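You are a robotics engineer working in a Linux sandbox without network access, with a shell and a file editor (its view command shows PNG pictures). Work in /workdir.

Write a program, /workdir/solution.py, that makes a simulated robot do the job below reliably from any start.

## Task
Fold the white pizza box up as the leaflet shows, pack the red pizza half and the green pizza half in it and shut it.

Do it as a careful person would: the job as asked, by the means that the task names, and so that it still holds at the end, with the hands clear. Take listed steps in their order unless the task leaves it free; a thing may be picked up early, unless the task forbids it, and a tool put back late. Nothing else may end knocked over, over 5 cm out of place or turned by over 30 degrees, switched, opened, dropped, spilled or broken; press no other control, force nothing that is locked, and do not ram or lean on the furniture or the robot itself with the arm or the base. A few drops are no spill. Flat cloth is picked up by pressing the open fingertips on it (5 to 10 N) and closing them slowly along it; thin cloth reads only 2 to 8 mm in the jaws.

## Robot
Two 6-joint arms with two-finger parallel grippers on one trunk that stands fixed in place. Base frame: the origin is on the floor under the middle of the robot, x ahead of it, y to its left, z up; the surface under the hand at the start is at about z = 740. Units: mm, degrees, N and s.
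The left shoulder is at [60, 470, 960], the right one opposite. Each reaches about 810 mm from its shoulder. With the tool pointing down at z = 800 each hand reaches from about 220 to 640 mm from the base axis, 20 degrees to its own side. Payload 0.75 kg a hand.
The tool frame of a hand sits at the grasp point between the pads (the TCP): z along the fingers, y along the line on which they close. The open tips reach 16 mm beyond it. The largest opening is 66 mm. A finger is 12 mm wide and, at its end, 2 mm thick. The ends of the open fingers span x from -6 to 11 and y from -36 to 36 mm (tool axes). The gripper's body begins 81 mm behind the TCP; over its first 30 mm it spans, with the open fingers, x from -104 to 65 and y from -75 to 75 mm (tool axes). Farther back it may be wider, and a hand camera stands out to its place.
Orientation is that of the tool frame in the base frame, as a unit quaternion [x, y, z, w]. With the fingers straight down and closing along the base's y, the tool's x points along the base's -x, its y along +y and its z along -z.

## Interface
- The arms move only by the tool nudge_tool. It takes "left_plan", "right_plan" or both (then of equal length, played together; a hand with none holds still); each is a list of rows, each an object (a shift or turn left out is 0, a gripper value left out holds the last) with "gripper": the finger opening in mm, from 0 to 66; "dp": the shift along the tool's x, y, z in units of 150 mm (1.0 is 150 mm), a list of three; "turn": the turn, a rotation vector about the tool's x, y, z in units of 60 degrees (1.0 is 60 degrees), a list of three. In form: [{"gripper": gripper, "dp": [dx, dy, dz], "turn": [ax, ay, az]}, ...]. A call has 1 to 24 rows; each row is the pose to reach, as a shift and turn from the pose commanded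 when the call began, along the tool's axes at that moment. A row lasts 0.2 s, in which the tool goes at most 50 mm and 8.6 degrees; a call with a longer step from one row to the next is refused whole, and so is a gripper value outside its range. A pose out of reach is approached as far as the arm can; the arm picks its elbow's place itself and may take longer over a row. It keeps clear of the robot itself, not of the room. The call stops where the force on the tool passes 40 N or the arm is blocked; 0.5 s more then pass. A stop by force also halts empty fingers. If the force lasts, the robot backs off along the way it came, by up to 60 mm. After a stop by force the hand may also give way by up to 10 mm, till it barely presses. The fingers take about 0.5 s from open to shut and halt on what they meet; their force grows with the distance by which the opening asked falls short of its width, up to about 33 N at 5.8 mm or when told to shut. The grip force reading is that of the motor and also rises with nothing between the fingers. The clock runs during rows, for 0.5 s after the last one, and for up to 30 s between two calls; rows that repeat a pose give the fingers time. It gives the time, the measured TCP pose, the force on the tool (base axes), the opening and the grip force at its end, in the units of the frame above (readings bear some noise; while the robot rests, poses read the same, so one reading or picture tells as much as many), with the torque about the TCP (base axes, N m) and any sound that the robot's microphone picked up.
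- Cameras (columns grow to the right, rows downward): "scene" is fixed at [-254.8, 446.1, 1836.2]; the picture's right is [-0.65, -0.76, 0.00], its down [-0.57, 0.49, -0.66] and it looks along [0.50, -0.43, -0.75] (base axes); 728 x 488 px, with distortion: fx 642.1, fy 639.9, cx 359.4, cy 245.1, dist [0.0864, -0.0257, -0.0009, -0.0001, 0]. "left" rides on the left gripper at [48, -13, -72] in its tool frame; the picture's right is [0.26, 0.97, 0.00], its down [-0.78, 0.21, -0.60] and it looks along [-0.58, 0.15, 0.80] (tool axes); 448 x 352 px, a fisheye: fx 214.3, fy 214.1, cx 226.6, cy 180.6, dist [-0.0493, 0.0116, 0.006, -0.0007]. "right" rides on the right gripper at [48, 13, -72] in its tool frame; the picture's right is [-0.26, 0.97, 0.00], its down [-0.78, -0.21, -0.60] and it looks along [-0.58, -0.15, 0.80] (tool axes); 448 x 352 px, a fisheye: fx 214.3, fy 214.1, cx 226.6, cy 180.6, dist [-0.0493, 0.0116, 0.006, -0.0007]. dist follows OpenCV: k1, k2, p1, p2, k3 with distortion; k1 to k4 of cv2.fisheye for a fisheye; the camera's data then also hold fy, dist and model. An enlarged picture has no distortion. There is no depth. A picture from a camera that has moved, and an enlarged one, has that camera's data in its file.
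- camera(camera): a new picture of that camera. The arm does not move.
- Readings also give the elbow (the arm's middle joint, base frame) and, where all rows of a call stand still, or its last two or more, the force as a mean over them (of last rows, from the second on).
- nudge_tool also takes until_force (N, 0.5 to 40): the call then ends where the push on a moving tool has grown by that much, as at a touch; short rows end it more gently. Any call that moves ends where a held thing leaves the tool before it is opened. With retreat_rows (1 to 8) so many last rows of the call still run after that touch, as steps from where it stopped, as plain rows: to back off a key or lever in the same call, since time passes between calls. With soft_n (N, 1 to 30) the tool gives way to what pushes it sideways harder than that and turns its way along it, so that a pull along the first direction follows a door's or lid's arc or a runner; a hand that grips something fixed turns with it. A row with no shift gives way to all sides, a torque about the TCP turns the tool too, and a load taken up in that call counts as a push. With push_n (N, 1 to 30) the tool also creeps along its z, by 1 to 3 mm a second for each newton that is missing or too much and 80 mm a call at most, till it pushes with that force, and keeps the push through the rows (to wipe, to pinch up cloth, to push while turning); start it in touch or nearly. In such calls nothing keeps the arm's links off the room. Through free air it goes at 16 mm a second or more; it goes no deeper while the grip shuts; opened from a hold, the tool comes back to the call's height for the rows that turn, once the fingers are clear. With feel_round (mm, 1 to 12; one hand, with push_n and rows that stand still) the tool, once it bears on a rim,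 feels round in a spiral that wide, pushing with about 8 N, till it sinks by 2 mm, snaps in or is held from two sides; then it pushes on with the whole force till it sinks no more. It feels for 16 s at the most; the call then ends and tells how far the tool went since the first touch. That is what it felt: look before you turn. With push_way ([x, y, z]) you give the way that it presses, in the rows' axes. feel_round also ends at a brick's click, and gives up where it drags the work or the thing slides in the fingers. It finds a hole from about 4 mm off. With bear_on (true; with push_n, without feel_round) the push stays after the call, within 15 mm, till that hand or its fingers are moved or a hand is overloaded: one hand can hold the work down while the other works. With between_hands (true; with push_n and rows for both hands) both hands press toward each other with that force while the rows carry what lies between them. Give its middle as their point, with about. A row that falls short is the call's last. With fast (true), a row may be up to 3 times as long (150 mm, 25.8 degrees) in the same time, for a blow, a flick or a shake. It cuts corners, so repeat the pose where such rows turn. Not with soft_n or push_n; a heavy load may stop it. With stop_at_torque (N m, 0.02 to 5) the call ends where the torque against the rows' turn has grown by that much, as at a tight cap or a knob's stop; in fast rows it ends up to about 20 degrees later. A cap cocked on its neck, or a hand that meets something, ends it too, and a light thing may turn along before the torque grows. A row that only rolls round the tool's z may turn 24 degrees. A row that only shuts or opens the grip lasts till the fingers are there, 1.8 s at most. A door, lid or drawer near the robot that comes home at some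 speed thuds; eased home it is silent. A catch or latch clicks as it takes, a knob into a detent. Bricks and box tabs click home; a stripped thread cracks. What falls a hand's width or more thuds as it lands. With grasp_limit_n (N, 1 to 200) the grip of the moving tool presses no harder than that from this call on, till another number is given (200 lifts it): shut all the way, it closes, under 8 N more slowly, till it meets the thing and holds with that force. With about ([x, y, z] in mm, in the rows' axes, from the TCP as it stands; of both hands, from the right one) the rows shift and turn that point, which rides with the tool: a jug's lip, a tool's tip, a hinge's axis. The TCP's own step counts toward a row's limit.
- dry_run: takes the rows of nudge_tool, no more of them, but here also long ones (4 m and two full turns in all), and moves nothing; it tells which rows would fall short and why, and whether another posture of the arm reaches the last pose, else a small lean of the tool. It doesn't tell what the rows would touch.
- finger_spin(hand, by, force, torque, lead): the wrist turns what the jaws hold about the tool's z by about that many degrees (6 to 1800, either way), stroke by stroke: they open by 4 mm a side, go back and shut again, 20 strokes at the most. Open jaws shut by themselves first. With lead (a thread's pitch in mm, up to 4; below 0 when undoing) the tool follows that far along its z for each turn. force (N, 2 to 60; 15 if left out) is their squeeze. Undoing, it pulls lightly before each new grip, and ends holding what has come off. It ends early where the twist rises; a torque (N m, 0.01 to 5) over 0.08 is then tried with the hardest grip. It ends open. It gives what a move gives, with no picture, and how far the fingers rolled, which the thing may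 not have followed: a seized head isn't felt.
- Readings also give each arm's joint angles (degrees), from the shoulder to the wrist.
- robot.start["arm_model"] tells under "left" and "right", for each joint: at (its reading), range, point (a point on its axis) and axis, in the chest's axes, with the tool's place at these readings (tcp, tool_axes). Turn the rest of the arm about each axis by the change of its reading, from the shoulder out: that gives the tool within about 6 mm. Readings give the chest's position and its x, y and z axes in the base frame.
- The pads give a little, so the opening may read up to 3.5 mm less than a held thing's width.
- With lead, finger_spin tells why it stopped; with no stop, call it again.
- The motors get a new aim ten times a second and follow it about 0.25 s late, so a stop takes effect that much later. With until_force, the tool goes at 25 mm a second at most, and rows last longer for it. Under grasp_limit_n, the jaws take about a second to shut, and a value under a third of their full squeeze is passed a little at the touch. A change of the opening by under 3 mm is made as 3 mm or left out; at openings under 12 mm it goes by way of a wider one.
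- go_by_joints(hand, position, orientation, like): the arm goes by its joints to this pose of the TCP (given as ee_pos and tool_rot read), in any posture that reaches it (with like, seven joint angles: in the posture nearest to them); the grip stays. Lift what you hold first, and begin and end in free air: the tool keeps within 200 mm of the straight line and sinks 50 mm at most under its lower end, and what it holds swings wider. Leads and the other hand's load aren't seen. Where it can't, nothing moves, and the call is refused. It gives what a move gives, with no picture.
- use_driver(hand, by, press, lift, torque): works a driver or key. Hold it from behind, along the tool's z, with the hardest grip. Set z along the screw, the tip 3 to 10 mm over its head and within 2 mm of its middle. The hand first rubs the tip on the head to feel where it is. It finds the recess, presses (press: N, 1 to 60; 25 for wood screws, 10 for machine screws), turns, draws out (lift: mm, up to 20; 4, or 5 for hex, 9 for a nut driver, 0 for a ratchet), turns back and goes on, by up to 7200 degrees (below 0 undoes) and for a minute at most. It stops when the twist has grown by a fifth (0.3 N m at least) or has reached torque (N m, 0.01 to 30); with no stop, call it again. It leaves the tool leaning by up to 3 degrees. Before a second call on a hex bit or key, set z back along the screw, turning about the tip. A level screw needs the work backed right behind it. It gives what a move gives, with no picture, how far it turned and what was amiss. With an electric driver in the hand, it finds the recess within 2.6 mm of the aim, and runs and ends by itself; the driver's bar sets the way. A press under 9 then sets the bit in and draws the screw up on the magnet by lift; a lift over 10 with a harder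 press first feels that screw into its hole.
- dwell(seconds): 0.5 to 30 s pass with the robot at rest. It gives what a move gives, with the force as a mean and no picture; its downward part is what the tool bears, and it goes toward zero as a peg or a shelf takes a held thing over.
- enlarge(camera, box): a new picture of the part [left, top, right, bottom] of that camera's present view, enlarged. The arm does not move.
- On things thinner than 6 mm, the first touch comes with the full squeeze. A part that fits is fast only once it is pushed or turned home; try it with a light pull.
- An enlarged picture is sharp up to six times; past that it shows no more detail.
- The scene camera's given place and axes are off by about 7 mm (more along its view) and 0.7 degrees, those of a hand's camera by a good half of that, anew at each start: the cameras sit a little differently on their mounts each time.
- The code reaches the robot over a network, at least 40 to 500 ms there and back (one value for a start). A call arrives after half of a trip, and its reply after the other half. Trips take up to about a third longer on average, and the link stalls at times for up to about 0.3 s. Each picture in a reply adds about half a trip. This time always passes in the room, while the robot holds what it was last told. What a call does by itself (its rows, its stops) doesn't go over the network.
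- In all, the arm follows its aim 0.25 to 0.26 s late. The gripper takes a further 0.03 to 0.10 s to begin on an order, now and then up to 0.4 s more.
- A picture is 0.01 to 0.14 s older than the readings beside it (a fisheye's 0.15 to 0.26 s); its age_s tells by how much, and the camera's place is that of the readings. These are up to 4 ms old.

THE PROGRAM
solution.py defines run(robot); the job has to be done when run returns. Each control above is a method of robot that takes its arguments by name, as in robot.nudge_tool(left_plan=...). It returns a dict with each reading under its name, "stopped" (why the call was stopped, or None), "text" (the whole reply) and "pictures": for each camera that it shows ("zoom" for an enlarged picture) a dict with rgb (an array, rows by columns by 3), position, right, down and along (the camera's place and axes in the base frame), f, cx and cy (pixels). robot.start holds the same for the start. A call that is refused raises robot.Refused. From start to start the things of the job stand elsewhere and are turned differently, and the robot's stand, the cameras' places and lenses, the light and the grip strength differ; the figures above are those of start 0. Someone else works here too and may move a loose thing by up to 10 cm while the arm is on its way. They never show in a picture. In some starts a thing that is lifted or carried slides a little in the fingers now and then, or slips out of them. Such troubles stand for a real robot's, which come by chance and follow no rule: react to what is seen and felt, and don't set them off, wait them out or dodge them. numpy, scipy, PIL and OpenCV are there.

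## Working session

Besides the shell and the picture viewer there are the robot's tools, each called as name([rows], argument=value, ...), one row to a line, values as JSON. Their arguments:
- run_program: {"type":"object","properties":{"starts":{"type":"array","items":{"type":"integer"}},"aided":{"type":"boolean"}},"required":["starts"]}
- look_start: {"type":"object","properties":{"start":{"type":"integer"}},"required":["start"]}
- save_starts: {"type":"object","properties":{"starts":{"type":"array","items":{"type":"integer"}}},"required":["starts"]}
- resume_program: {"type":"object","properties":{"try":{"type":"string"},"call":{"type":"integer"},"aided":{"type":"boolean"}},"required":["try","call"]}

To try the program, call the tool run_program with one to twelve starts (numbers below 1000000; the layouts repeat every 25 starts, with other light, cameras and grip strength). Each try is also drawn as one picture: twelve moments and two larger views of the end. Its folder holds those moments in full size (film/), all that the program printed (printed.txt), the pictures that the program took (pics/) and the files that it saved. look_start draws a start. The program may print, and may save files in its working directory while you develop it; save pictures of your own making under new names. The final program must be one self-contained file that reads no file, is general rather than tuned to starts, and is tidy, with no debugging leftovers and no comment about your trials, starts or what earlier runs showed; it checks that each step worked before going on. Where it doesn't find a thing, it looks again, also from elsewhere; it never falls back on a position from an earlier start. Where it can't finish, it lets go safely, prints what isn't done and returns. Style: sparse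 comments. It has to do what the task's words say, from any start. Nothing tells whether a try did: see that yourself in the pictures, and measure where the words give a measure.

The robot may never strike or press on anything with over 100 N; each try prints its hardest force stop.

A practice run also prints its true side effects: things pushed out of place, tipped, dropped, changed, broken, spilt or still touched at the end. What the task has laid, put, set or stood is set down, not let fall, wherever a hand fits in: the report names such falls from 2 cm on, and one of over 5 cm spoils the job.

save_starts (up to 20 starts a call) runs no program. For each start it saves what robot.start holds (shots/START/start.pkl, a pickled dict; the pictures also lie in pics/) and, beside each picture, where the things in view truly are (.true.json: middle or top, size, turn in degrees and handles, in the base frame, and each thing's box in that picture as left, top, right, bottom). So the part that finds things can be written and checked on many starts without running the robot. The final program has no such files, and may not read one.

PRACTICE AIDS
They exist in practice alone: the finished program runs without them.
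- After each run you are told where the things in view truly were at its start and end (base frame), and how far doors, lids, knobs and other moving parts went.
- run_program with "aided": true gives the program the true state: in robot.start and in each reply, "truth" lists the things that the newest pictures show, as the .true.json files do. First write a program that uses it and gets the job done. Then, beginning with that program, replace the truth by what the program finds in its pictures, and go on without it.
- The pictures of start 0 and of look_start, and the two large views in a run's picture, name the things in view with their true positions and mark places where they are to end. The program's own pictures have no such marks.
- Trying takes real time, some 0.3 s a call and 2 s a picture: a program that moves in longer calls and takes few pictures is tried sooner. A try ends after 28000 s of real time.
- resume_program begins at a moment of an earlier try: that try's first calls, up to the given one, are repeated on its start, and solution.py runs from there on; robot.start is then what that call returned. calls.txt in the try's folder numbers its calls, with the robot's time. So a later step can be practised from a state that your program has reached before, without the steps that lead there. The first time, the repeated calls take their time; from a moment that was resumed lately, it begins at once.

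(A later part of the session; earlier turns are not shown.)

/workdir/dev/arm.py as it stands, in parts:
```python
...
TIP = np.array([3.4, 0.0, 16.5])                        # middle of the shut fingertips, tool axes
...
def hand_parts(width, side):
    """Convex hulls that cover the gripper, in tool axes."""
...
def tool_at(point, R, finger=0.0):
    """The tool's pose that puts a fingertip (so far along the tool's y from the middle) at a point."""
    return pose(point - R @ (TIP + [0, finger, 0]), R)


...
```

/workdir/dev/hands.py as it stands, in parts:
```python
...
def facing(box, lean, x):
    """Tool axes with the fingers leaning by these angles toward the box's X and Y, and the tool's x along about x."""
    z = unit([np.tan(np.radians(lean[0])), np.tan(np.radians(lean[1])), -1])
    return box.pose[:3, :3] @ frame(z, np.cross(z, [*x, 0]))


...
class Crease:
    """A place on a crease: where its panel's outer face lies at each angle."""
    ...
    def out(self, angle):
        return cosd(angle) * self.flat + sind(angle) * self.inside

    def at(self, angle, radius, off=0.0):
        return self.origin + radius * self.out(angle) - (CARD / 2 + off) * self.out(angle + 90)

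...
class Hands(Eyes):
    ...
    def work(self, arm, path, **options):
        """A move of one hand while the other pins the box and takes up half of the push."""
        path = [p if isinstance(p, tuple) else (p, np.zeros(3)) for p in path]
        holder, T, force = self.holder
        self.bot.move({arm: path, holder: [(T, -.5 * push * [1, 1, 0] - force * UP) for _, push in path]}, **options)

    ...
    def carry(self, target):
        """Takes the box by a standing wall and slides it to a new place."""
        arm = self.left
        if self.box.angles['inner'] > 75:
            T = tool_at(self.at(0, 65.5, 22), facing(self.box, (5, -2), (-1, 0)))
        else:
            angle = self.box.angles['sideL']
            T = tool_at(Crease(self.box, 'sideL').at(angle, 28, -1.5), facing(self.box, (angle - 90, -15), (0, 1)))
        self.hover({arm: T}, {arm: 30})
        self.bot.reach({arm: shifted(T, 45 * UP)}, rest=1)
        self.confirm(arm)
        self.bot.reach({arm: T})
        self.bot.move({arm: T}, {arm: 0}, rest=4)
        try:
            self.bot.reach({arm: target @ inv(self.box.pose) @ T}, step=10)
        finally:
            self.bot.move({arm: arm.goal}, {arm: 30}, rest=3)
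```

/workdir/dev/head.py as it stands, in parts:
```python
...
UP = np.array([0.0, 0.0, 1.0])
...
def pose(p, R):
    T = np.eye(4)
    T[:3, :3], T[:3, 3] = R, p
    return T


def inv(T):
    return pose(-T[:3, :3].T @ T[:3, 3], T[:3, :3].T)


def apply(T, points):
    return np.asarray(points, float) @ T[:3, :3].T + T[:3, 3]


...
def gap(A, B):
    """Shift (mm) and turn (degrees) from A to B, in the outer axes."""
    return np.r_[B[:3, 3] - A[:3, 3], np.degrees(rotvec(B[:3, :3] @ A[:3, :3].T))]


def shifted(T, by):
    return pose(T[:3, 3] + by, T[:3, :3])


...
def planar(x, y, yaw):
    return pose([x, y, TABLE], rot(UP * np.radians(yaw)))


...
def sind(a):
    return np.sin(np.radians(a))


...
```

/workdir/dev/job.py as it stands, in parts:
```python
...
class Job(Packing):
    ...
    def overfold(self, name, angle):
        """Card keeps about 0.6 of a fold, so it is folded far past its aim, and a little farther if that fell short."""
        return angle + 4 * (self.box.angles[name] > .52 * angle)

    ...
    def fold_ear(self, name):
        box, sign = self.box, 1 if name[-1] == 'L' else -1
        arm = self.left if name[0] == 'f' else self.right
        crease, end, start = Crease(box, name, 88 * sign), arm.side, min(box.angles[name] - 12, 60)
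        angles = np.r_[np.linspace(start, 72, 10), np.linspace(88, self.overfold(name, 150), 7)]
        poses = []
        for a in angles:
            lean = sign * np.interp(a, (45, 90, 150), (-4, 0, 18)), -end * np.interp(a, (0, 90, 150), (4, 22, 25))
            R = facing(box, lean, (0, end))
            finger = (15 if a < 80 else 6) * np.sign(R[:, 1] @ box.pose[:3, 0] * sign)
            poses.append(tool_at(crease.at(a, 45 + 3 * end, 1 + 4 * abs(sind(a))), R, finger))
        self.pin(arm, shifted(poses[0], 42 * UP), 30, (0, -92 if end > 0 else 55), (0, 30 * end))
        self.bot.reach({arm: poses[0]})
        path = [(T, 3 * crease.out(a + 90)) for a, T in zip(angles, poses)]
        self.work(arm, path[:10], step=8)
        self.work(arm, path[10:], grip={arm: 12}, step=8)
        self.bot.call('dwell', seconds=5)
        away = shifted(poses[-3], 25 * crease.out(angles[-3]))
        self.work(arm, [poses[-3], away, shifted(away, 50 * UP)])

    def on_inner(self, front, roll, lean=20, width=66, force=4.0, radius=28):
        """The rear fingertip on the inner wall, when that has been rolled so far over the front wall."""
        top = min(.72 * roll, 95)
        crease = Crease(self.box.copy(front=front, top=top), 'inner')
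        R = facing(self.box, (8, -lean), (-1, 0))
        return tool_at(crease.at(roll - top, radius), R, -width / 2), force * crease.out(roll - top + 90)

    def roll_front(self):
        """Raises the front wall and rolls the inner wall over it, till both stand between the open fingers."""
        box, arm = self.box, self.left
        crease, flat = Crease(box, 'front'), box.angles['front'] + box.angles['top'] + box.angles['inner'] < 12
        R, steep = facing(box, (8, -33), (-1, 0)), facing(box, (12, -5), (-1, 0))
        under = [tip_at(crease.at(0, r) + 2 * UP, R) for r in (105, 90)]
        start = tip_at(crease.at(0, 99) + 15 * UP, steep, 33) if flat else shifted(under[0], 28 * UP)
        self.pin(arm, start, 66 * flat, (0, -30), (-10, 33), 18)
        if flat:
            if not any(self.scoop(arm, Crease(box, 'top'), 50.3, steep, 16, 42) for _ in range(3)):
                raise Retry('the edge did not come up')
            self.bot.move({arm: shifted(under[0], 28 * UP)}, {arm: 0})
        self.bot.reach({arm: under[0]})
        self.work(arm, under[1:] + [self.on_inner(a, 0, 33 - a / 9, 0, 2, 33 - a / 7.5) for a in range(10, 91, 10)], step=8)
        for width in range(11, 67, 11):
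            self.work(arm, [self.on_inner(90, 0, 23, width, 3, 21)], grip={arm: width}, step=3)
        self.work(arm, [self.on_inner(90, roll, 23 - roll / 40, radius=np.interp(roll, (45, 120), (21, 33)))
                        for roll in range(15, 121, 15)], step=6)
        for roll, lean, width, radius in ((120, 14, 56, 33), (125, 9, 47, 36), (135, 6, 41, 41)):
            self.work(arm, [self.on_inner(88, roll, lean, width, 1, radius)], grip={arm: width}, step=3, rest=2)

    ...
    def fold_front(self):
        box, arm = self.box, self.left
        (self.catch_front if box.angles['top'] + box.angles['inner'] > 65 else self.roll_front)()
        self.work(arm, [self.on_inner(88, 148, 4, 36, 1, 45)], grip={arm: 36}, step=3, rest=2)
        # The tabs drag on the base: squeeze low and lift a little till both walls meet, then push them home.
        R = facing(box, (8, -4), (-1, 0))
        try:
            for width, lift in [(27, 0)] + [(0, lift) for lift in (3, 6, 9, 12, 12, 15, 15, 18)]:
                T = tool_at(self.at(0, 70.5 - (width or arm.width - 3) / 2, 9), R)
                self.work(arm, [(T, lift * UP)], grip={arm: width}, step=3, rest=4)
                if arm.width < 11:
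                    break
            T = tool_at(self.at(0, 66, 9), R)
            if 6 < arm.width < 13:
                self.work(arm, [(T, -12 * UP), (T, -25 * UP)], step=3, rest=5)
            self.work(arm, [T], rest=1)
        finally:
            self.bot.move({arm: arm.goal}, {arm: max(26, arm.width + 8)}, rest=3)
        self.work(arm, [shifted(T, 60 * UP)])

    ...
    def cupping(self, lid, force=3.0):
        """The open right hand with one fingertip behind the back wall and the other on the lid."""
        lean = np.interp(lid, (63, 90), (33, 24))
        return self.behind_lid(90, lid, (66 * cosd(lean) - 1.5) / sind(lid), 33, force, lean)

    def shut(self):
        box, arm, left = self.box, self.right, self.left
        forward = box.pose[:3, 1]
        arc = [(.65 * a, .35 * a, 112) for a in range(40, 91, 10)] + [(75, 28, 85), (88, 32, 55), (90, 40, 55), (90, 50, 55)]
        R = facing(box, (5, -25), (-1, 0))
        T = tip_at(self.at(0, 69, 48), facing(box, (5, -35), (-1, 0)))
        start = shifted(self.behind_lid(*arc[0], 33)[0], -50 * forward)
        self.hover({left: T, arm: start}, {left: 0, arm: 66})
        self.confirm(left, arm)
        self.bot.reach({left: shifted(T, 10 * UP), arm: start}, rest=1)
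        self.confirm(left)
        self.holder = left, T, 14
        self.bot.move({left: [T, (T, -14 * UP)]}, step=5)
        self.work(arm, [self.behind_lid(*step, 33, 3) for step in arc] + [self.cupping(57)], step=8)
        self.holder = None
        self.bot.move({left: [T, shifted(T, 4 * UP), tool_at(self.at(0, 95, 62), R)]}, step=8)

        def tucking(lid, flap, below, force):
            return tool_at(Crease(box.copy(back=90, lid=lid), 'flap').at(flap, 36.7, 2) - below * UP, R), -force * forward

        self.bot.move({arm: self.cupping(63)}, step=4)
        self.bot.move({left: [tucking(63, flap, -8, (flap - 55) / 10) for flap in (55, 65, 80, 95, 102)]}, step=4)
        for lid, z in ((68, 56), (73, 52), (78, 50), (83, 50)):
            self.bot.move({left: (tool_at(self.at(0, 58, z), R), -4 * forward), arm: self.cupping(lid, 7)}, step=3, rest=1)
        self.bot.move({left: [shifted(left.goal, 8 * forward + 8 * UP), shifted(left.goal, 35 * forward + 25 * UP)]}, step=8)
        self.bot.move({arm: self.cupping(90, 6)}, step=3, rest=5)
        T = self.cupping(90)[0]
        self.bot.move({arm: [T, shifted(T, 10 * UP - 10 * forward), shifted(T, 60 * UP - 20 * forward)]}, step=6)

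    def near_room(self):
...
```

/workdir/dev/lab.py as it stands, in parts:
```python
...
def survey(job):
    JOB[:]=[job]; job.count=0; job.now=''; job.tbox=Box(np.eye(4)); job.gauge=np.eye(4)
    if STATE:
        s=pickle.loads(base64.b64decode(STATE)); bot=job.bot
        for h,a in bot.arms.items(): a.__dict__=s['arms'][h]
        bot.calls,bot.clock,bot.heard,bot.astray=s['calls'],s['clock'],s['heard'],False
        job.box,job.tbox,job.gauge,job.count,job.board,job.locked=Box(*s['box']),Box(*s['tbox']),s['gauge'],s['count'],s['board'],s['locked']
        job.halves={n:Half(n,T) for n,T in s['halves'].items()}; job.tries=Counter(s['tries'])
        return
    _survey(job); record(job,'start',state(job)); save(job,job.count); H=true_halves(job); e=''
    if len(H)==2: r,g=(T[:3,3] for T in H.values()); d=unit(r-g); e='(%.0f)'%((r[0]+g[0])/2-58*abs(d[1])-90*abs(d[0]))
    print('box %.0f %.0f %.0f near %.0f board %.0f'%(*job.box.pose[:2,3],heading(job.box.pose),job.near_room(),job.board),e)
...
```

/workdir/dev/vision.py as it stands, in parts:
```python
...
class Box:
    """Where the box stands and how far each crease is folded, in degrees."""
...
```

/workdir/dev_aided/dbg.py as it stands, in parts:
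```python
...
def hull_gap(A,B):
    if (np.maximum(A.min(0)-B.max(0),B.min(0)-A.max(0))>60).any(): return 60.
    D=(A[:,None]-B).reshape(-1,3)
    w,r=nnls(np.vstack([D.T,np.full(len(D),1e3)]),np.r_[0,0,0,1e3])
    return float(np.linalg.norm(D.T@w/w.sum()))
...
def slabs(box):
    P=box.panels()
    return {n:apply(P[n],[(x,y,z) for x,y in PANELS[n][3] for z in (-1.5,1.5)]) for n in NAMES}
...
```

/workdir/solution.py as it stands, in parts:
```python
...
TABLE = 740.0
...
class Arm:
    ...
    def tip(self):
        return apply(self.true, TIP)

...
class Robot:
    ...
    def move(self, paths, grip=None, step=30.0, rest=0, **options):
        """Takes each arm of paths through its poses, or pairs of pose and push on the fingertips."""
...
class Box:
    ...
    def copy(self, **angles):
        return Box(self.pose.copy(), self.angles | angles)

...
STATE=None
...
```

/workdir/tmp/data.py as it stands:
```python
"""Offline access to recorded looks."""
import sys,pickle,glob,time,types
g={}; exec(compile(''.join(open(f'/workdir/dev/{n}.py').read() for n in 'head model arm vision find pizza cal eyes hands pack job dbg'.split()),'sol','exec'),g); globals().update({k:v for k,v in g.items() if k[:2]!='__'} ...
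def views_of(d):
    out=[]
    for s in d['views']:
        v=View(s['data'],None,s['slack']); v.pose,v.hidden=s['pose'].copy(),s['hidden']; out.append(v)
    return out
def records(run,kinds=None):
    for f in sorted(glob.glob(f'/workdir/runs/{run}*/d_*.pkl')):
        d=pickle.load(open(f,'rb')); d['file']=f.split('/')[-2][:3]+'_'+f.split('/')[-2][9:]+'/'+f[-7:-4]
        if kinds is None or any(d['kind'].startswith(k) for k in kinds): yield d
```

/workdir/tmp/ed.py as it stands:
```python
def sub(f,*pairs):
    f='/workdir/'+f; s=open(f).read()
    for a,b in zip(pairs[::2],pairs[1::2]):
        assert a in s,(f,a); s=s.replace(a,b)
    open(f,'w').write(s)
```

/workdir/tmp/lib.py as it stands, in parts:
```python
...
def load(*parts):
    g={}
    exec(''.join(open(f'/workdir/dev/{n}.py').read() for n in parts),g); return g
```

```bash
cd /workdir && python3 tmp/log.py 068_start202 lid | cut -c1-230 | head -34; python3 tmp/log.py 068_start207 lid | cut -c1-230 | tail -16
```

```text
573 hover:999      | l tip 3 68 178 err 0 1 -1 P 0 0 0 F 0 -2 4 w0 | r tip 1 -274 179 err 1 0 1 P 0 0 0 F 0 2 3 w66 || 1 -0 
576 shut:1544      | l tip 5 66 59 err 3 -2 -0 P 0 0 0 F 1 -1 4 w0 | r tip 3 -274 77 err 3 0 4 P 0 0 0 F 1 -1 4 w66 || 1 -0 
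577 shut:1544      | l tip 4 68 59 err 2 0 -1 P 0 0 0 F 5 -6 -4 w0 | r tip 1 -274 73 err 1 0 -1 P 0 0 0 F 2 -0 4 w66 || 1 -0 
578 shut:1544      | l tip 3 68 59 err 1 0 -1 P 0 0 0 F 6 -6 -4 w0 | r tip -1 -273 73 err -1 1 -0 P 0 0 0 F 3 3 -3 w66 || 1 -0 
579 shut:1544      | r tip -0 -274 74 err -0 0 1 P 0 0 0 F 5 2 -4 w66 || 1 -0 
581 shut:1547      | l tip 0 70 46 err -2 3 -3 P 0 0 -14 F -1 4 16 w0 || 1 -0 
582 shut:1548     
583 shut:1548      | r tip -2 -49 62 err -2 -5 -4 P -0 2 -3 F -4 -7 3 w66 | l tip 0 70 46 err -2 2 -3 P 0 -1 -14 F 0 2 8 w0 || 1 -0 lid=56 bearL=90
584 shut:1550      | l tip -1 98 61 err -1 3 -1 P 0 0 0 F -1 1 -5 w0 || 1 1 
585 shut:1555      | r tip -3 -45 57 err -3 -1 -2 P -0 1 -3 F -2 -3 5 w66 || 1 1 lid=61
586 shut:1556      | l tip -1 59 79 err -1 1 1 P 0 -5 0 F -4 9 2 w0 || 1 1 flap=95 lid=63
587 shut:1558      | l tip 2 59 61 err 2 1 5 P -0 -4 0 F -0 3 7 w0 | r tip -4 -47 48 err -4 -4 -6 P -0 3 -6 F -5 -9 6 w66 || 1 -3 flap=83 back=86 lid=78 bearR=89
588 shut:1558      | l tip 2 59 58 err 2 1 6 P -0 -4 0 F -2 11 11 w0 | r tip -3 -44 49 err -3 -2 -1 P -0 2 -7 F -7 -13 14 w66 || 1 -3 flap=91 lid=73 back=90
589 shut:1558      | l tip 2 59 58 err 2 1 8 P -0 -4 0 F -2 10 15 w0 | r tip -3 -44 49 err -3 -2 4 P -0 1 -7 F -11 -21 21 w66 || 1 -3 top=94 inner=86 bearR=91
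590 shut:1558      | l tip 3 59 58 err 3 1 8 P -0 -4 0 F -2 11 10 w0 | r tip -2 -44 50 err -2 -2 8 P 0 1 -7 F -13 -24 26 w65 || 1 -3 flap=93 bearR=107 bearL=106
591 shut:1559      | l tip -2 95 75 err -2 2 -0 P 0 0 0 F 5 -5 -4 w0 || 3 5 flap=84 bearR=95 bearL=94
592 shut:1560      | r tip -1 -38 38 err -1 2 2 P 0 0 -6 F -3 -6 9 w66 || 3 5 back=88 lid=88 flap=30 bearR=92 bearL=89
593 shut:1562      | r tip -2 -62 93 err -2 -2 -2 P 0 0 0 F 6 6 -3 w66 || 3 6 lid=59 back=70 flap=45 bearR=89
594 hover:998      | l tip -1 95 176 err -1 2 -3 P 0 0 0 F 0 0 -5 w0 | r tip -2 -63 195 err -2 -3 -4 P 0 0 0 F -0 1 -4 w66 || 3 6 lid=48 back=52 bearL=87
595 hover:999      | l tip -42 83 214 err -1 3 -1 P 0 0 0 F -2 6 -2 w0 | r tip -40 -169 215 err -1 1 -0 P 0 0 0 F 5 7 -0 w66 || 3 6 
596 withdraw:1011  | l tip -41 82 215 err -0 2 -0 P 0 0 0 F -3 6 -3 w66 | r tip -40 -169 214 err -1 1 -1 P 0 0 0 F 5 6 1 w66 || 3 6 
599 hover:999      | l tip 0 68 207 err -2 0 -2 P 0 0 0 F -0 -2 4 w0 | r tip -2 -275 207 err -2 -1 -1 P 0 0 0 F 6 3 -0 w66 || 1 -0 
602 shut:1544      | l tip 3 70 60 err 1 3 1 P 0 0 0 F 0 0 2 w0 | r tip -1 -274 75 err -1 0 2 P 0 0 0 F 1 0 4 w66 || 1 -0 
603 shut:1544      | l tip 2 69 59 err -0 2 -1 P 0 0 0 F -3 4 5 w0 | r tip -1 -275 73 err -1 -0 -0 P 0 0 0 F 1 1 4 w66 || 1 -0 
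604 shut:1544      | l tip 2 68 59 err -0 0 -1 P 0 0 0 F -5 5 2 w0 || 1 -0 
606 shut:1547      | l tip 0 68 48 err -2 0 -2 P 0 0 -14 F -0 0 15 w0 || 1 -0 
607 shut:1548     
608 shut:1548      | r tip -2 -46 62 err -2 -2 -3 P -0 2 -3 F -5 -8 4 w66 | l tip -1 72 40 err -4 4 -9 P 0 -1 -14 F 1 1 1 w0 || 5 45 lid=62 back=64 bearR=92 bearL=91
609 shut:1550      | l tip -1 95 61 err -1 -0 -1 P 0 0 0 F -0 1 -5 w0 || 5 45 flap=50
610 shut:1555      | r tip -0 -44 60 err -0 0 2 P 0 1 -3 F -2 -4 8 w66 || 5 48 
611 shut:1556      | l tip -4 53 80 err -4 -5 2 P -0 -5 0 F -4 7 2 w0 || 7 63 back=53 flap=60 wingR=89 bearL=87
612 shut:1558      | l tip -4 52 60 err -4 -6 4 P 0 -4 0 F -0 -1 4 w0 | r tip -3 -48 44 err -3 -5 -10 P -0 3 -6 F -4 -9 5 w66 || 8 68 back=49 lid=68 flap=62
613 shut:1558      | l tip -3 53 55 err -3 -5 3 P 0 -4 0 F 0 -0 2 w0 | r tip -3 -47 40 err -3 -4 -9 P 0 2 -7 F -4 -8 6 w66 || 9 75 back=41 lid=75 flap=64
614 shut:1558      | l tip -3 53 54 err -3 -5 4 P 0 -4 0 F -0 0 3 w0 | r tip -3 -47 36 err -3 -6 -9 P -0 1 -7 F -3 -7 5 w66 || 9 78 back=39 flap=66
509 shut:1547      | l tip 3 69 48 err 0 1 -2 P 0 0 -14 F -1 1 15 w0 || 0 -0 
510 shut:1548     
511 shut:1548      | r tip 0 -47 63 err 0 -3 -3 P 0 2 -3 F -5 -9 3 w66 | l tip 2 70 47 err -0 2 -3 P -0 -1 -14 F -2 2 12 w0 || 0 -0 lid=56 bearL=90
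512 shut:1550      | l tip 1 95 63 err 1 -0 1 P 0 0 0 F 2 -1 -5 w0 || -1 2 
513 shut:1555      | r tip -1 -43 58 err -1 1 -0 P 0 1 -3 F -2 -4 5 w66 || -1 2 lid=61
514 shut:1556      | l tip 1 57 79 err 1 -0 1 P 0 -5 0 F -3 9 2 w0 || -1 2 flap=99
515 shut:1558      | l tip 1 56 58 err 1 -2 2 P -0 -4 0 F 1 1 4 w0 | r tip -2 -46 48 err -2 -3 -6 P 0 3 -6 F -5 -9 4 w66 || -1 -2 flap=95 back=85 lid=78 bearR=89
516 shut:1558      | l tip 1 57 53 err 1 -1 1 P -0 -4 0 F -2 1 3 w0 | r tip -2 -46 44 err -2 -3 -6 P -0 2 -7 F -5 -8 7 w66 || -2 -2 flap=92 lid=82
517 shut:1558      | l tip 2 57 52 err 2 -1 2 P -0 -4 0 F 1 0 4 w0 | r tip -2 -45 40 err -2 -3 -5 P 0 1 -7 F -5 -7 6 w66 || -2 -2 lid=86
518 shut:1558      | l tip 1 56 52 err 1 -2 2 P -0 -4 0 F 2 0 3 w0 | r tip -2 -44 36 err -2 -3 -5 P -0 1 -7 F -4 -7 5 w66 || -2 -3 flap=89 lid=90
519 shut:1559      | l tip 1 93 74 err 1 -0 -1 P 0 0 0 F 5 -6 -5 w0 || -2 -3 back=87
520 shut:1560      | r tip -2 -43 31 err -2 -2 -4 P -0 0 -6 F -3 -4 5 w66 || -2 -2 back=89 lid=94 bearL=92 bearR=92 flap=86
521 shut:1562      | r tip -0 -60 94 err -0 0 -1 P 0 0 0 F 5 6 -4 w66 || -1 -0 flap=84 back=88 lid=96 bearL=90 bearR=90
522 hover:998      | l tip 0 96 171 err 0 3 -4 P 0 0 0 F 0 0 -5 w0 | r tip -0 -63 193 err -0 -2 -3 P 0 0 0 F 0 -0 -5 w66 || -1 -0 
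523 hover:999      | l tip -41 81 214 err -0 1 -1 P 0 0 0 F -3 8 -2 w0 | r tip -39 -171 215 err 0 -1 0 P 0 0 0 F 4 7 0 w66 || -1 -0 
524 withdraw:1011  | l tip -41 81 215 err -0 1 -0 P 0 0 0 F -2 3 -1 w66 | r tip -40 -170 214 err -1 -0 -1 P 0 0 0 F -4 -4 -0 w66 || -1 -0 
```

```bash
cd /workdir && python3 - <<'E'
import sys; sys.path.insert(0,'tmp')
from data import *
for f in sorted(glob.glob('runs/06[678]*/log.pkl')):
    L=pickle.load(open(f,'rb')); H=None
    for i,e in enumerate(L):
        if e['now'] in('red','green') and e['name']=='nudge_tool' and e['where'].startswith('pack') and 'arms' in e:
            (h,a),=list(e['arms'].items())[:1]
            p=[x for x in L[:i] if x['name']=='nudge_tool' and 'arms' in x and h in x['arms']][-1]['arms'][h]
            if p['width']>60 and a['width']<60:
                Hs=[x['halves'] for x in L[:i] if x.get('halves')][-1][e['now']]; H2=e['halves'][e['now']]
                G=inv(Hs)@p['true']
                tips=apply(G,[TIP+[0,-33,0],TIP+[0,33,0]])
                print(f.split('/')[1],e['now'],h,'half',Hs[:2,3].round(),'z axis',(G[:3,2]*57.3).round(),'y',(G[:3,1]*57.3).round(),'tips',tips.round().tolist(),'w %.0f'%a['width'],'moved',gap(Hs,H2)[[0,1,5]].round())
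E
```

```text
066_start206 red right half [ 605. -194.] z axis [ -6.   6. -57.] y [-57.  -1.   6.] tips [[31.0, 2.0, -1.0], [-34.0, 1.0, 6.0]] w 50 moved [-1. -2.  0.]
066_start206 green right half [ 595. -105.] z axis [  5. -15. -55.] y [57.  0.  6.] tips [[-31.0, -1.0, 1.0], [35.0, -1.0, 7.0]] w 49 moved [1. 2. 0.]
067_start203 red left half [603. 147.] z axis [ -6.  -9. -56.] y [57.  1. -6.] tips [[-29.0, 1.0, 6.0], [36.0, 2.0, -0.0]] w 50 moved [0. 0. 0.]
067_start203 green left half [612.  57.] z axis [  8.  29. -49.] y [-56.  -0. -10.] tips [[30.0, -8.0, 13.0], [-35.0, -8.0, 2.0]] w 49 moved [1. 1. 2.]
067_start203 green left half [547.  45.] z axis [  5.  15. -55.] y [-57.  -1.  -6.] tips [[32.0, 2.0, 11.0], [-34.0, 0.0, 4.0]] w 51 moved [0. 2. 1.]
067_start210 red right half [ 656. -166.] z axis [ -5.  23. -52.] y [-57.   1.   6.] tips [[33.0, 1.0, 1.0], [-33.0, 2.0, 8.0]] w 50 moved [-1. -1.  0.]
067_start210 green right half [649. -76.] z axis [  8. -28. -49.] y [56. -1. 10.] tips [[-32.0, 16.0, 4.0], [33.0, 15.0, 16.0]] w 47 moved [ 2.  0. -5.]
067_start213 red left half [572. 175.] z axis [ -6.   0. -57.] y [57.  0. -6.] tips [[-36.0, -2.0, 7.0], [30.0, -1.0, 0.0]] w 50 moved [2. 0. 0.]
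067_start213 green left half [565.  85.] z axis [  6.  12. -56.] y [-57.   0.  -6.] tips [[38.0, 2.0, 13.0], [-28.0, 3.0, 6.0]] w 50 moved [0. 0. 0.]
068_start201 red left half [602. 122.] z axis [ -6. -15. -55.] y [57. -1. -6.] tips [[-34.0, -1.0, 9.0], [32.0, -1.0, 2.0]] w 50 moved [0. 0. 0.]
068_start201 green left half [597.  32.] z axis [  5.  31. -48.] y [-57.   0.  -6.] tips [[32.0, -6.0, 12.0], [-33.0, -6.0, 5.0]] w 49 moved [-0.  0.  1.]
068_start202 red right half [ 595. -167.] z axis [ -6.   6. -57.] y [-57.  -1.   6.] tips [[31.0, 1.0, 0.0], [-35.0, 0.0, 7.0]] w 50 moved [-0.  1.  0.]
068_start202 green right half [593. -76.] z axis [  6. -20. -53.] y [57.  1.  6.] tips [[-31.0, -2.0, 3.0], [35.0, -1.0, 10.0]] w 49 moved [2. 1. 1.]
068_start207 red right half [ 584. -142.] z axis [ -6.   6. -57.] y [-57.   1.   6.] tips [[32.0, -1.0, 1.0], [-33.0, 0.0, 8.0]] w 50 moved [ 1.  0. -1.]
068_start207 green right half [580. -52.] z axis [  5. -23. -52.] y [57. -1.  6.] tips [[-32.0, -0.0, 5.0], [34.0, -1.0, 12.0]] w 49 moved [-0.  1. -1.]
068_start208 red right half [610. -16.] z axis [  8. -36. -44.] y [56.  0. 10.] tips [[-34.0, 11.0, 3.0], [31.0, 11.0, 14.0]] w 0 moved [ 46. -15. -41.]
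```

```bash
cd /workdir && sed -n 80,140p fake.py; ./mk && (OMP_NUM_THREADS=1 python3 fake.py $(seq 0 12) pack > tmp/f1.txt & OMP_NUM_THREADS=1 python3 fake.py $(seq 13 24) pack > tmp/f2.txt; wait); cat tmp/f1.txt tmp/f2.txt | grep -E "layout|plan" | cut -c1-110 | awk '/layout/{printf "\n%s:", $2; next}{printf " | %s", $0}' | sed 's/  */ /g; s/plan //g; s/via \[[^]]*\]//g' | cut -c1-200
```

```text
    job.box=truth_box(T.values())
    job.halves={n:Half(n,pose(np.array(T[n+' pizza half']['centre'])-8*UP,rot(UP*np.radians(T[n+' pizza half']['yaw'])))) for n in('red','green')}
    r,gr=(h.pose[:3,3] for h in job.halves.values()); d=unit(r-gr); job.board=(r[0]+gr[0])/2-58*abs(d[1])-90*abs(d[0])
    OBST={h.name:np.vstack([h.outline(),h.outline()-16*UP]) for h in job.halves.values()}
    OBST['board']=apply(pose((r+gr)/2,job.halves['red'].pose[:3,:3]),block((-90,90),(-58,58),(-8,0)))
    if 'parasol canopy' in T: OBST['parasol']=block((-52,52),(-52,52),(-20,22))+T['parasol canopy']['centre']
    job.pictures(350,-20,330)
    if PACK:
        job.box=Box(planar(330,10,0),dict.fromkeys(HINGES,91)|dict(back=44,lid=3,flap=55)); job.locked=LOCKED; job.tries['top']=1
    else:
        try: _calibrate(job.bot,job.box)
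        except AttributeError: pass
        except Retry as e: print('  cal',e)
        look(job); job.pictures(430,-20,240,38)
    if 'sweep' in sys.argv:
        for y in job.SWEEP:
            for p in ((350,y,330),(340,y,330),(430,y,240,38),(480,y,300,30),(300,y,300,0),(480,-20,240,38)): job.pictures(*p)
    if 'first' in sys.argv:
        job.next_step=lambda n=job.next_step: n() if job.tries['place']<1 else None
    try: job.do()
    except Failed as e: print('FAILED',e)

0: | red right lean 31 grip [-0. 4.7 8.1] side 10  0.2s | green right lean 13 grip [0. 1.3 4.4] side 6  0.1s
1: | red left lean 16 grip [-0. -1.7 4.7] side 6  0.1s | green left lean 31 grip [-0. -4.7 8.1] side 10  0.1s
2: | red right lean 8 grip [-0. 0.7 3.9] side 6  0.0s | green right lean 25 grip [-0. -2.7 5.4] side 6  0.1s
3: | red left lean 11 grip [-0. -1. 4.2] side 6  0.1s | green left lean 28 grip [-0. -5. 7.9] side 10  0.1s
4: | red left lean 34 grip [0. 4.3 8.3] side 10  0.1s | green right lean 31 grip [ 0. -4.7 8.1] side 10  0.4s
5: | red left lean 34 grip [0. 4.3 8.3] side 10  0.1s | green right lean 25 grip [ 0. -5.3 5.4] side 6  0.1s
6: | red right lean 11 grip [-0. 1. 4.2] side 6  0.1s | green right lean 19 grip [-0. -2. 4.9] side 6  0.1s
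7: | red right lean 8 grip [-0. 0.7 3.9] side 6  0.0s | green right lean 22 grip [-0. -2.3 5.2] side 6  0.1s
8: | red right lean 37 grip [-0. 4. 8.5] side 10  0.9s | green right lean 19 grip [0. 2. 4.9] side 6  0.1s
9: | red left lean 19 grip [ 0. -2. 4.9] side 6  0.1s | green right lean 30 grip [-0. -4.7 5.8] side 6  0.1s
10: | red right lean 22 grip [0. 2.3 5.2] side 6  0.2s | green right lean 37 grip [-0. -4. 8.5] side 10  1.5s
11: | red left lean 19 grip [ 0. -2. 4.9] side 6  0.1s | green right lean 22 grip [0. 2.3 5.2] side 6  0.1s
12: | red left lean 11 grip [-0. -1. 4.2] side 6  0.1s | green left lean 31 grip [-0. -4.7 8.1] side 10  0.1s
13: | red left lean 6 grip [-0. 0. 3.4] side 6  0.0s | green left lean 13 grip [-0. 1.3 4.4] side 6  0.1s
14: | red left lean 8 grip [-0. -0.7 3.9] side 6  0.1s | green left lean 27 grip [-0. -5. 5.6] side 6  0.1s
15: | red left lean 13 grip [ 0. -1.3 4.4] side 6  0.1s | green left lean 27 grip [-0. -5. 5.6] side 6  0.1s
16: | red left lean 13 grip [ 0. -1.3 4.4] side 6  0.1s | green right lean 26 grip [ 0. -5.3 7.6] side 10  0.1s
17: | red left lean 6 grip [-0. 0. 3.4] side 6  0.1s | green left lean 22 grip [-0. 2.3 5.2] side 6  0.1s
18: | red left lean 13 grip [ 0. -1.3 4.4] side 6  0.1s | green left lean 28 grip [-0. -5. 7.9] side 10  0.1s
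19: | red left lean 19 grip [ 0. -2. 4.9] side 6  0.1s | green right lean 11 grip [-0. 1. 4.2] side 6  0.1s
20: | red left lean 19 grip [ 0. -2. 4.9] side 6  0.1s | green right lean 16 grip [-0. 1.7 4.7] side 6  0.1s
21: | red left lean 13 grip [ 0. -1.3 4.4] side 6  0.1s | green left lean 30 grip [ 0. -4.7 5.8] side 6  0.1s
22: | red left lean 6 grip [-0. 0. 3.4] side 6  0.1s | green left lean 23 grip [-0. 2.3 7.4] side 10  0.1s
23: | red left lean 25 grip [ 0. -2.7 5.4] side 6  0.1s | green right lean 37 grip [0. 4. 8.5] side 10  1.1s
24: | red left lean 13 grip [ 0. -1.3 4.4] side 6  0.1s | green left lean 34 grip [-0. -4.3 8.3] side 10  0.1s
```

```bash
cd /workdir && cat runs/068_start208/printed.txt | cut -c1-900; python3 tmp/log.py 068_start208 bearL -l | cut -c1-200 | head -40; python3 tmp/log.py 068_start204 bearL -l | cut -c1-200 | head -24
```

```text
first [ 1. -3.  0.] gauge [5. 4. 1.] box 353 -16 20 near 376 board 548 (550)
5 place  ; 8 sideL =94 fearL=-40 bearL=-41 ; 11 sideR =94 fearR=-38 bearR=-40 ; 14 bearR =95 ; 17 fearR =93 ;    stop 188 fold_ear:1423 row 4 (right hand): the held thing left the tool; the c
20 bearL =-5 [-20.   1. -17.] ; 22 place  ; 25 bearL =88 ; 28 fearL =91 ; 31 front =90 top=90 inner=90 [ 4. -0. -0.] c2  !top:80>90 inner:99>90; 33 top =90 c2 ; 35 place  ; 38 wingL =95 [ 5. -3. -2.] ; 40 place  ; 43 wingR =91 ; 46 flap =56 ; 49 back =42 ; 51 place  ; red: the fingers did not close on it
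53 red  [324. -51.  50.] ; 54 red  [324. -51.  50.] ; Giving up: no hand reaches the red half.
Not done: packing the red half, packing the green half, shutting the box.
170 hover:999      | l tip -1 50 74 err -1 -1 -1 P 0 0 0 F -5 6 2 w0 || 0 1 
173 pin:1139       | l tip -0 49 16 err -0 -2 1 P 0 0 0 F -0 -0 3 w0 || 0 1 
174 pin:1139       | l tip -1 50 14 err -1 -1 -1 P 0 0 0 F 2 -5 -2 w0 || 0 1 
175 pin:1139       | l tip -1 51 14 err -1 0 -2 P 0 0 0 F 4 -5 -5 w0 || 0 1 
176 pin:1139       | l tip -1 51 14 err -1 0 -2 P 0 0 0 F 3 -4 -5 w0 || 0 1 
177 pin:1141       | l tip 2 51 5 err 2 1 -0 P 0 0 -20 F 2 -1 21 w0 || 0 1 
178 pin:1142       || 0 1 
179 pin:1142       || 0 1 
180 pin:1142       || 0 1 
181 pin:1142       || 0 1 
183 fold_ear:1420  || 0 1 bearL=-39 sideL=86
184 fold_ear:1420  || 0 1 
185 fold_ear:1420  || 0 1 
186 fold_ear:1420  || 0 1 sideL=83
187 fold_ear:1422  | l tip -1 51 5 err -1 0 0 P 0 -1 -20 F 1 1 17 w0 || -15 2 bearL=22 sideL=85
188 fold_ear:1423  stopped in row 4 (right hand): the held thing left the tool;
189 fold_ear:1423  | l tip -2 51 5 err -2 0 -0 P -1 -1 -20 F -2 6 31 w0 || -20 4 sideL=98 bearL=-4
191 fold_ear:1426  | l tip -3 50 5 err -3 -1 -0 P 0 0 -20 F -7 7 28 w0 || -22 3 
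192 release:1148   | l tip 1 53 14 err 1 2 -4 P 0 0 0 F 5 -6 -6 w0 || -21 3 sideL=95
193 hover:998      | l tip -0 52 72 err -0 1 -3 P 0 0 0 F 1 -0 -5 w0 || -21 3 
194 hover:999      | l tip 17 81 211 err -1 1 -4 P 0 0 0 F 1 -0 -4 w0 || -21 3 
195 withdraw:1011  | l tip 17 81 211 err -1 1 -4 P 0 0 0 F 0 1 -4 w66 || -21 3 
198 withdraw:1016  | l tip 18 81 215 err 0 1 0 P 0 0 0 F -0 -0 -4 w66 || -21 3 
220 hover:999      | l tip 0 52 76 err 0 1 1 P 0 0 0 F -3 2 2 w0 || -0 1 
223 pin:1139       | l tip 1 49 18 err 1 -2 3 P 0 0 0 F 2 -1 4 w0 || -0 1 
224 pin:1139       | l tip 0 50 15 err 0 -0 -0 P 0 0 0 F 0 -1 2 w0 || -0 1 
225 pin:1141       | l tip 0 50 5 err 0 -1 -0 P 0 0 -20 F -0 1 27 w0 || -0 1 
226 pin:1142       || -0 1 
227 pin:1142       || -0 1 
228 pin:1142       || -0 1 
229 pin:1142       || -0 1 
231 fold_ear:1420  || -0 1 
232 fold_ear:1420  || -0 1 
233 fold_ear:1420  || -0 1 
234 fold_ear:1420  || -0 1 
235 fold_ear:1422  | l tip 0 50 5 err 0 -1 -0 P 0 -1 -20 F 3 -1 18 w0 || -0 1 bearL=78 sideL=92
236 fold_ear:1423  | l tip 0 50 5 err 0 -1 -0 P -1 -1 -20 F 3 0 22 w0 || -0 1 bearL=148 sideL=88
238 fold_ear:1426  | l tip -0 50 5 err -0 -1 0 P 0 0 -20 F -3 2 18 w0 || -0 1 bearL=87
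239 release:1148   | l tip -1 51 14 err -1 0 -3 P 0 0 0 F 5 -4 -6 w0 || 1 -0 
240 hover:998      | l tip -2 51 72 err -2 0 -3 P 0 0 0 F 0 0 -4 w0 || 1 -0 
181 hover:999      | l tip 0 52 73 err 0 1 -2 P 0 0 0 F -6 5 2 w0 || 2 -1 
184 pin:1139       | l tip 0 51 16 err 0 1 0 P 0 0 0 F -1 1 2 w0 || 2 -1 
185 pin:1141       | l tip 1 51 5 err 1 0 -1 P 0 0 -20 F -2 2 26 w0 || 2 -1 
186 pin:1142       || 2 -1 
187 pin:1142       || 2 -1 
188 pin:1142       || 2 -1 
189 pin:1142       || 2 -1 
191 fold_ear:1420  || 2 -1 bearL=-40 sideL=83
192 fold_ear:1420  || 2 -1 bearL=-45
193 fold_ear:1420  || 2 -1 
194 fold_ear:1420  || 2 -1 
195 fold_ear:1422  | l tip 0 51 5 err 0 -0 -1 P 0 -1 -20 F -2 3 22 w0 || -5 -2 bearL=77 sideL=88
196 fold_ear:1423  | l tip 0 51 4 err 0 0 -1 P -1 -1 -20 F 0 1 23 w0 || -4 -2 bearL=156 sideL=85
198 fold_ear:1426  | l tip 0 51 5 err 0 0 -1 P 0 0 -20 F -3 2 17 w0 || -4 -2 bearL=93
199 release:1148   | l tip 1 52 14 err 1 1 -4 P 0 0 0 F 5 -5 -6 w0 || -4 -2 
200 hover:998      | l tip 1 53 70 err 1 2 -5 P 0 0 0 F -1 1 -5 w0 || -4 -2 
201 hover:999      | l tip 11 80 211 err 0 -0 -4 P 0 0 0 F 0 -0 -6 w0 || -4 -2 
202 withdraw:1011  | l tip 11 80 213 err 1 0 -2 P 0 0 0 F 0 -1 -4 w66 || -4 -2 
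```

```bash
cd /workdir && python3 tmp/log.py 068_start208 bearL -r 180-190| cut -c1-200; python3 - <<'E'
import sys; sys.path.insert(0,'tmp')
from data import *
def poses(box,name,widths,back=12,rad=3):
    sign=1 if name[-1]=='L' else -1; end=1 if name[0]=='f' else -1
    crease,start=Crease(box,name,88*sign),min(box.angles[name]-back,60)
    a=start
    lean = sign * np.interp(a, (45, 90, 150), (-4, 0, 18)), -end * np.interp(a, (0, 90, 150), (4, 22, 25))
    R=facing(box,lean,(0,end)); finger=widths/2*np.sign(R[:,1]@box.pose[:3,0]*sign)
    return tool_at(crease.at(a,45+rad*end,1+4*abs(sind(a))),R,finger),finger
for name in('bearL','fearL','bearR','fearR'):
  for side,ear in((94,-40),(88,-35),(98,-45),(92,0),(92,40)):
    box=Box(planar(360,27,0),{'side'+name[-1]:side,name:ear}); S=slabs(box); s=f'{name} {side} {ear}:'
    for w in(30,40,48,56):
        T,f=poses(box,name,w); out=[]
        for k in ((0,1) if f>0 else (1,0)):
            out.append(min(hull_gap(apply(shifted(T,z*UP),hand_parts(w,1)[k]),S[n]) for z in(0,10,20,30,40) for n in(name,'side'+name[-1])))
        s+=f' w{w} work {out[0]:.1f} other {out[1]:.1f};'
    print(s, apply(inv(box.pose),apply(T,TIP+[0,f,0])))
E
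```

```text
180 pin:1142       | r tip 97 -88 57 err -1 -2 -1 P 0 0 0 F -3 -2 1 w30 || 0 1 
181 pin:1142       | r tip 96 -88 54 err -3 -2 -3 P 0 0 0 F -12 -9 1 w30 || 0 1 
183 fold_ear:1420  | r tip 105 -86 30 err 7 -0 14 P 0 0 0 F -5 -6 13 w30 || 0 1 bearL=-39 sideL=86
184 fold_ear:1420  | r tip 105 -86 30 err 7 -0 14 P 0 0 0 F 1 -3 13 w29 || 0 1 
185 fold_ear:1420  | r tip 105 -87 30 err 7 -1 14 P 0 0 0 F -3 -6 14 w30 || 0 1 
186 fold_ear:1420  | r tip 107 -86 29 err 9 -0 13 P 0 0 0 F 2 -1 10 w29 || 0 1 sideL=83
187 fold_ear:1422  | r tip 31 -93 3 err 8 -8 -8 P -1 3 -0 F 15 1 -1 w31 || -15 2 bearL=22 sideL=85
188 fold_ear:1423  stopped in row 4 (right hand): the held thing left the tool;
189 fold_ear:1423  | r tip 50 -34 14 err 4 -2 4 P 3 2 0 F -4 -4 3 w11 || -20 4 sideL=98 bearL=-4
bearL 94 -40: w30 work 8.2 other 0.0; w40 work 8.2 other 4.8; w48 work 8.2 other 10.9; w56 work 8.2 other 17.8; [112.2 -87.4  15.5]
bearL 88 -35: w30 work 7.3 other 1.8; w40 work 7.3 other 10.0; w48 work 7.3 other 16.6; w56 work 7.3 other 23.7; [111.3 -90.7  11.8]
bearL 98 -45: w30 work 8.2 other 0.0; w40 work 8.2 other 0.8; w48 work 8.2 other 6.5; w56 work 8.2 other 13.3; [112.9 -84.   18.2]
bearL 92 0: w30 work 10.5 other 15.4; w40 work 10.5 other 25.4; w48 work 10.5 other 33.3; w56 work 10.5 other 41.3; [  88.1 -106.4   13.4]
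bearL 92 40: w30 work 8.4 other 10.7; w40 work 8.4 other 20.7; w48 work 8.4 other 28.7; w56 work 8.4 other 36.7; [  60.3 -105.1   12.4]
fearL 94 -40: w30 work 9.2 other 0.0; w40 work 9.2 other 3.6; w48 work 9.2 other 9.8; w56 work 9.2 other 15.9; [116.9  91.1  15.9]
fearL 88 -35: w30 work 8.3 other 0.6; w40 work 8.3 other 8.8; w48 work 8.3 other 15.3; w56 work 8.3 other 21.8; [115.7  94.8  11.6]
fearL 98 -45: w30 work 9.2 other 0.0; w40 work 9.2 other 0.0; w48 work 9.2 other 5.4; w56 work 9.2 other 11.1; [117.9  87.2  18.9]
fearL 92 0: w30 work 11.7 other 14.1; w40 work 11.7 other 24.1; w48 work 11.7 other 32.1; w56 work 11.7 other 40.1; [ 89.3 112.3  13.5]
fearL 92 40: w30 work 9.7 other 8.8; w40 work 9.7 other 18.8; w48 work 9.7 other 26.8; w56 work 9.7 other 34.7; [ 57.4 110.4  12.3]
bearR 94 -40: w30 work 8.2 other 0.0; w40 work 8.2 other 4.8; w48 work 8.2 other 10.9; w56 work 8.2 other 17.8; [-112.2  -87.4   15.5]
bearR 88 -35: w30 work 7.3 other 1.8; w40 work 7.3 other 10.0; w48 work 7.3 other 16.6; w56 work 7.3 other 23.7; [-111.3  -90.7   11.8]
bearR 98 -45: w30 work 8.2 other 0.0; w40 work 8.2 other 0.8; w48 work 8.2 other 6.5; w56 work 8.2 other 13.3; [-112.9  -84.    18.2]
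bearR 92 0: w30 work 10.5 other 15.4; w40 work 10.5 other 25.4; w48 work 10.5 other 33.3; w56 work 10.5 other 41.3; [ -88.1 -106.4   13.4]
bearR 92 40: w30 work 8.4 other 10.7; w40 work 8.4 other 20.7; w48 work 8.4 other 28.7; w56 work 8.4 other 36.7; [ -60.3 -105.1   12.4]
fearR 94 -40: w30 work 9.2 other 0.0; w40 work 9.2 other 3.6; w48 work 9.2 other 9.8; w56 work 9.2 other 15.9; [-116.9   91.1   15.9]
fearR 88 -35: w30 work 8.3 other 0.6; w40 work 8.3 other 8.8; w48 work 8.3 other 15.3; w56 work 8.3 other 21.8; [-115.7   94.8   11.6]
fearR 98 -45: w30 work 9.2 other 0.0; w40 work 9.2 other 0.0; w48 work 9.2 other 5.4; w56 work 9.2 other 11.1; [-117.9   87.2   18.9]
fearR 92 0: w30 work 11.7 other 14.1; w40 work 11.7 other 24.1; w48 work 11.7 other 32.1; w56 work 11.7 other 40.1; [-89.3 112.3  13.5]
fearR 92 40: w30 work 9.7 other 8.8; w40 work 9.7 other 18.8; w48 work 9.7 other 26.8; w56 work 9.7 other 34.7; [-57.4 110.4  12.3]
```

```bash
cd /workdir
python3 - <<'E'
import sys; sys.path.insert(0,'tmp')
from ed import sub
sub('dev/job.py',
'''        angles = np.r_[np.linspace(start, 72, 10), np.linspace(88, self.overfold(name, 150), 7)]
        poses = []
        for a in angles:
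''','''        straight = max(start, 0)
        angles = np.r_[np.linspace(start, straight, 5), np.linspace(straight + 12, 72, 5), np.linspace(88, self.overfold(name, 150), 7)]
        poses, widths = [], np.repeat((50, 30, 12), (5, 5, 7))
        for a, width in zip(angles, widths):
''',
'''            finger = (15 if a < 80 else 6) * np.sign(R[:, 1] @ box.pose[:3, 0] * sign)
''','''            finger = width / 2 * np.sign(R[:, 1] @ box.pose[:3, 0] * sign)
''',
'''42 * UP), 30, (0, -92''','''42 * UP), widths[0], (0, -92''',
'''        self.work(arm, path[:10], step=8)
        self.work(arm, path[10:], grip={arm: 12}, step=8)
''','''        for first, last in ((0, 5), (5, 10), (10, 17)):
            self.work(arm, path[first:last], grip={arm: widths[first]}, step=8)
''',
'''        top = min(.72 * roll, 95)''','''        top = min(.85 * roll, 94)''',
'''            self.work(arm, [self.on_inner(90, 0, 23, width, 3, 21)], grip={arm: width}, step=3)
        self.work(arm, [self.on_inner(90, roll, 23 - roll / 40, radius=np.interp(roll, (45, 120), (21, 33)))
                        for roll in range(15, 121, 15)], step=6)
''','''            self.work(arm, [self.on_inner(90, 0, 23, width, 3, 21 - width / 7.5)], grip={arm: width}, step=3)
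        # Pushed close to its crease, the inner wall stays straight and the wall's top takes the bend.
        self.work(arm, [self.on_inner(90, roll, 23 - roll / 40, 66, 5 + roll / 35, 12) for roll in range(15, 106, 15)], step=4, rest=12)
        self.work(arm, [self.on_inner(90, roll, 20, 66, force, radius) for roll, force, radius in ((110, 5, 22), (120, 4, 33))], step=4)
''',
'''            self.bot.move({arm: arm.goal}, {arm: max(26, arm.width + 8)}, rest=3)
''','''            self.bot.move({arm: arm.goal}, {arm: 66}, rest=4)
''',
'''        arc = [(.65 * a, .35 * a, 112) for a in range(40, 91, 10)] + [(75, 28, 85), (88, 32, 55), (90, 40, 55), (90, 50, 55)]
        R = facing(box, (5, -25), (-1, 0))
''','''        back, lid = box.angles['back'], min(box.angles['lid'], 54)
        # The back wall has to be upright before the wings come down beside its ears.
        if lid < 28:
            arc = [(.65 * a, .35 * a, 112) for a in range(40, 91, 10)] + [(75, 28, 85), (88, 32, 55), (90, 40, 55), (90, 50, 55)]
        else:
            arc = [(a, lid, 18) for a in np.linspace(back - 8, 90, 6)] + [(90, lid, 55), (90, 54, 55)]
''',
'''        self.holder = None
        self.bot.move({left: [T, shifted(T, 4 * UP), tool_at(self.at(0, 95, 62), R)]}, step=8)

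        def tucking(lid, flap, below, force):
            return tool_at(Crease(box.copy(back=90, lid=lid), 'flap').at(flap, 36.7, 2) - below * UP, R), -force * forward

        self.bot.move({arm: self.cupping(63)}, step=4)
        self.bot.move({left: [tucking(63, flap, -8, (flap - 55) / 10) for flap in (55, 65, 80, 95, 102)]}, step=4)
        for lid, z in ((68, 56), (73, 52), (78, 50), (83, 50)):
            self.bot.move({left: (tool_at(self.at(0, 58, z), R), -4 * forward), arm: self.cupping(lid, 7)}, step=3, rest=1)
        self.bot.move({left: [shifted(left.goal, 8 * forward + 8 * UP), shifted(left.goal, 35 * forward + 25 * UP)]}, step=8)
        self.bot.move({arm: self.cupping(90, 6)}, step=3, rest=5)
        T = self.cupping(90)[0]
        self.bot.move({arm: [T, shifted(T, 10 * UP - 10 * forward), shifted(T, 60 * UP - 20 * forward)]}, step=6)
''','''        self.holder = None
        self.bot.move({left: [T, shifted(T, 4 * UP)]}, step=8)
        if self.tuck():
            self.bot.move({arm: self.cupping(90, 6)}, step=3, rest=5)
        T = arm.goal
        self.bot.move({arm: [T, shifted(T, 10 * UP - 10 * forward), shifted(T, 60 * UP - 20 * forward)]}, step=6)
''',
'''    def shut(self):
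''','''    def tuck(self):
        """Bends the flap in and leads it down behind the front wall. Tells whether it went in."""
        arm, right, forward = self.left, self.right, self.box.pose[:3, 1]
        R, crease = facing(self.box, (5, -25), (-1, 0)), Crease(self.box.copy(back=90, lid=63), 'flap')
        self.bot.move({arm: tool_at(self.at(0, 95, 62), R), right: self.cupping(63)}, step=8)
        self.bot.move({arm: [(tool_at(crease.at(flap, 36.7, 2) + 8 * UP, R), (55 - flap) / 10 * forward)
                             for flap in (55, 65, 80, 95, 102)]}, step=4)
        for y in (56.5, 53.5, 50.5):
            for lid, z in ((67, 68), (70, 63), (77, 51)):
                # The box slides with the hand that cups it.
                slid = np.clip((right.tip - apply(right.goal, TIP)) @ forward, -6, 0)
                T, push = self.cupping(lid, 4)
                self.bot.move({arm: (tool_at(self.at(0, y + slid, z), R), -4 * forward), right: (T, push + 3 * forward)}, step=3, rest=2)
            inside = arm.tip[2] < TABLE + 55
            if inside:
                self.bot.move({right: self.cupping(80, 6)}, step=3, rest=2)
                break
        self.bot.move({arm: [shifted(arm.goal, 8 * forward + 8 * UP), shifted(arm.goal, 35 * forward + 25 * UP)]}, step=8)
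        return inside

    def shut(self):
''')
sub('dev/hands.py',"        if self.box.angles['inner'] > 75:\n","        if self.locked:\n")
sub('mk','''if ck:
    run,name=ck[0].split('/')''','''states=[]
for c in ck:
    run,name=c.split('/')''','''    text+=f"\\nSTATE='{base64.b64encode(raw).decode()}'\\n"
''','''    states.append(base64.b64encode(raw).decode())
''','''open('/workdir/solution.py','w')''','''if ck: text+=f"\\nSTATE={states!r}\\n"
open('/workdir/solution.py','w')''')
sub('dev/lab.py','''        s=pickle.loads(base64.b64decode(STATE)); bot=job.bot''','''        bot=job.bot; st=bot.robot.start; S=[pickle.loads(base64.b64decode(s)) for s in STATE]
        s=min(S,key=lambda s:abs(s['clock']-st['clock'])); print('resume',s['count'],s['clock'],st['clock'])''')
E
./mk @068_start212/27 @068_start204/27 @068_start219/32 @068_start202/58 @068_start202/61 @068_start208/17 "STOP='top'"; for r in 200 204 212 219; do grep -o "[0-9]* fearL[^;]*;[^;]*;" runs/068_start$r/printed.txt; done
```

```text
068_start212 call 254 clock 407.9 [['254', '408.1', 's', 'camera']]
068_start204 call 249 clock 480.6 [['249', '481.3', 's', 'camera']]
068_start219 call 278 clock 547.3 [['278', '548.2', 's', 'camera']]
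068_start202 call 572 clock 1028.9 [['572', '1029.7', 's', 'camera']]
068_start202 call 598 clock 1088.4 [['598', '1089.0', 's', 'camera']]
068_start208 call 169 clock 307.5 [['169', '308.1', 's', 'camera']]
94 fearL=-41 bearL=-41 ; 11 sideR =94 fearR=-37 bearR=-38 ;
23 fearL =91 ;    stop 249 fold_front:1478 row 5 (left hand): the held thing left the tool;
94 fearL=-41 bearL=-40 ; 10 place  ;
27 fearL =91 ;    stop 280 fold_front:1478 row 4 (left hand): the held thing left the tool;
93 fearL=-40 bearL=-40 ; 13 sideR =94 fearR=-38 bearR=-38 ;
27 fearL =90 ;    stop 288 fold_front:1472 row 4 (left hand): the held thing left the tool;
94 fearL=-41 bearL=-42 ; 27 bearL sideL=85 =90 ;
30 fearL =90 ; 32 place  ;
```

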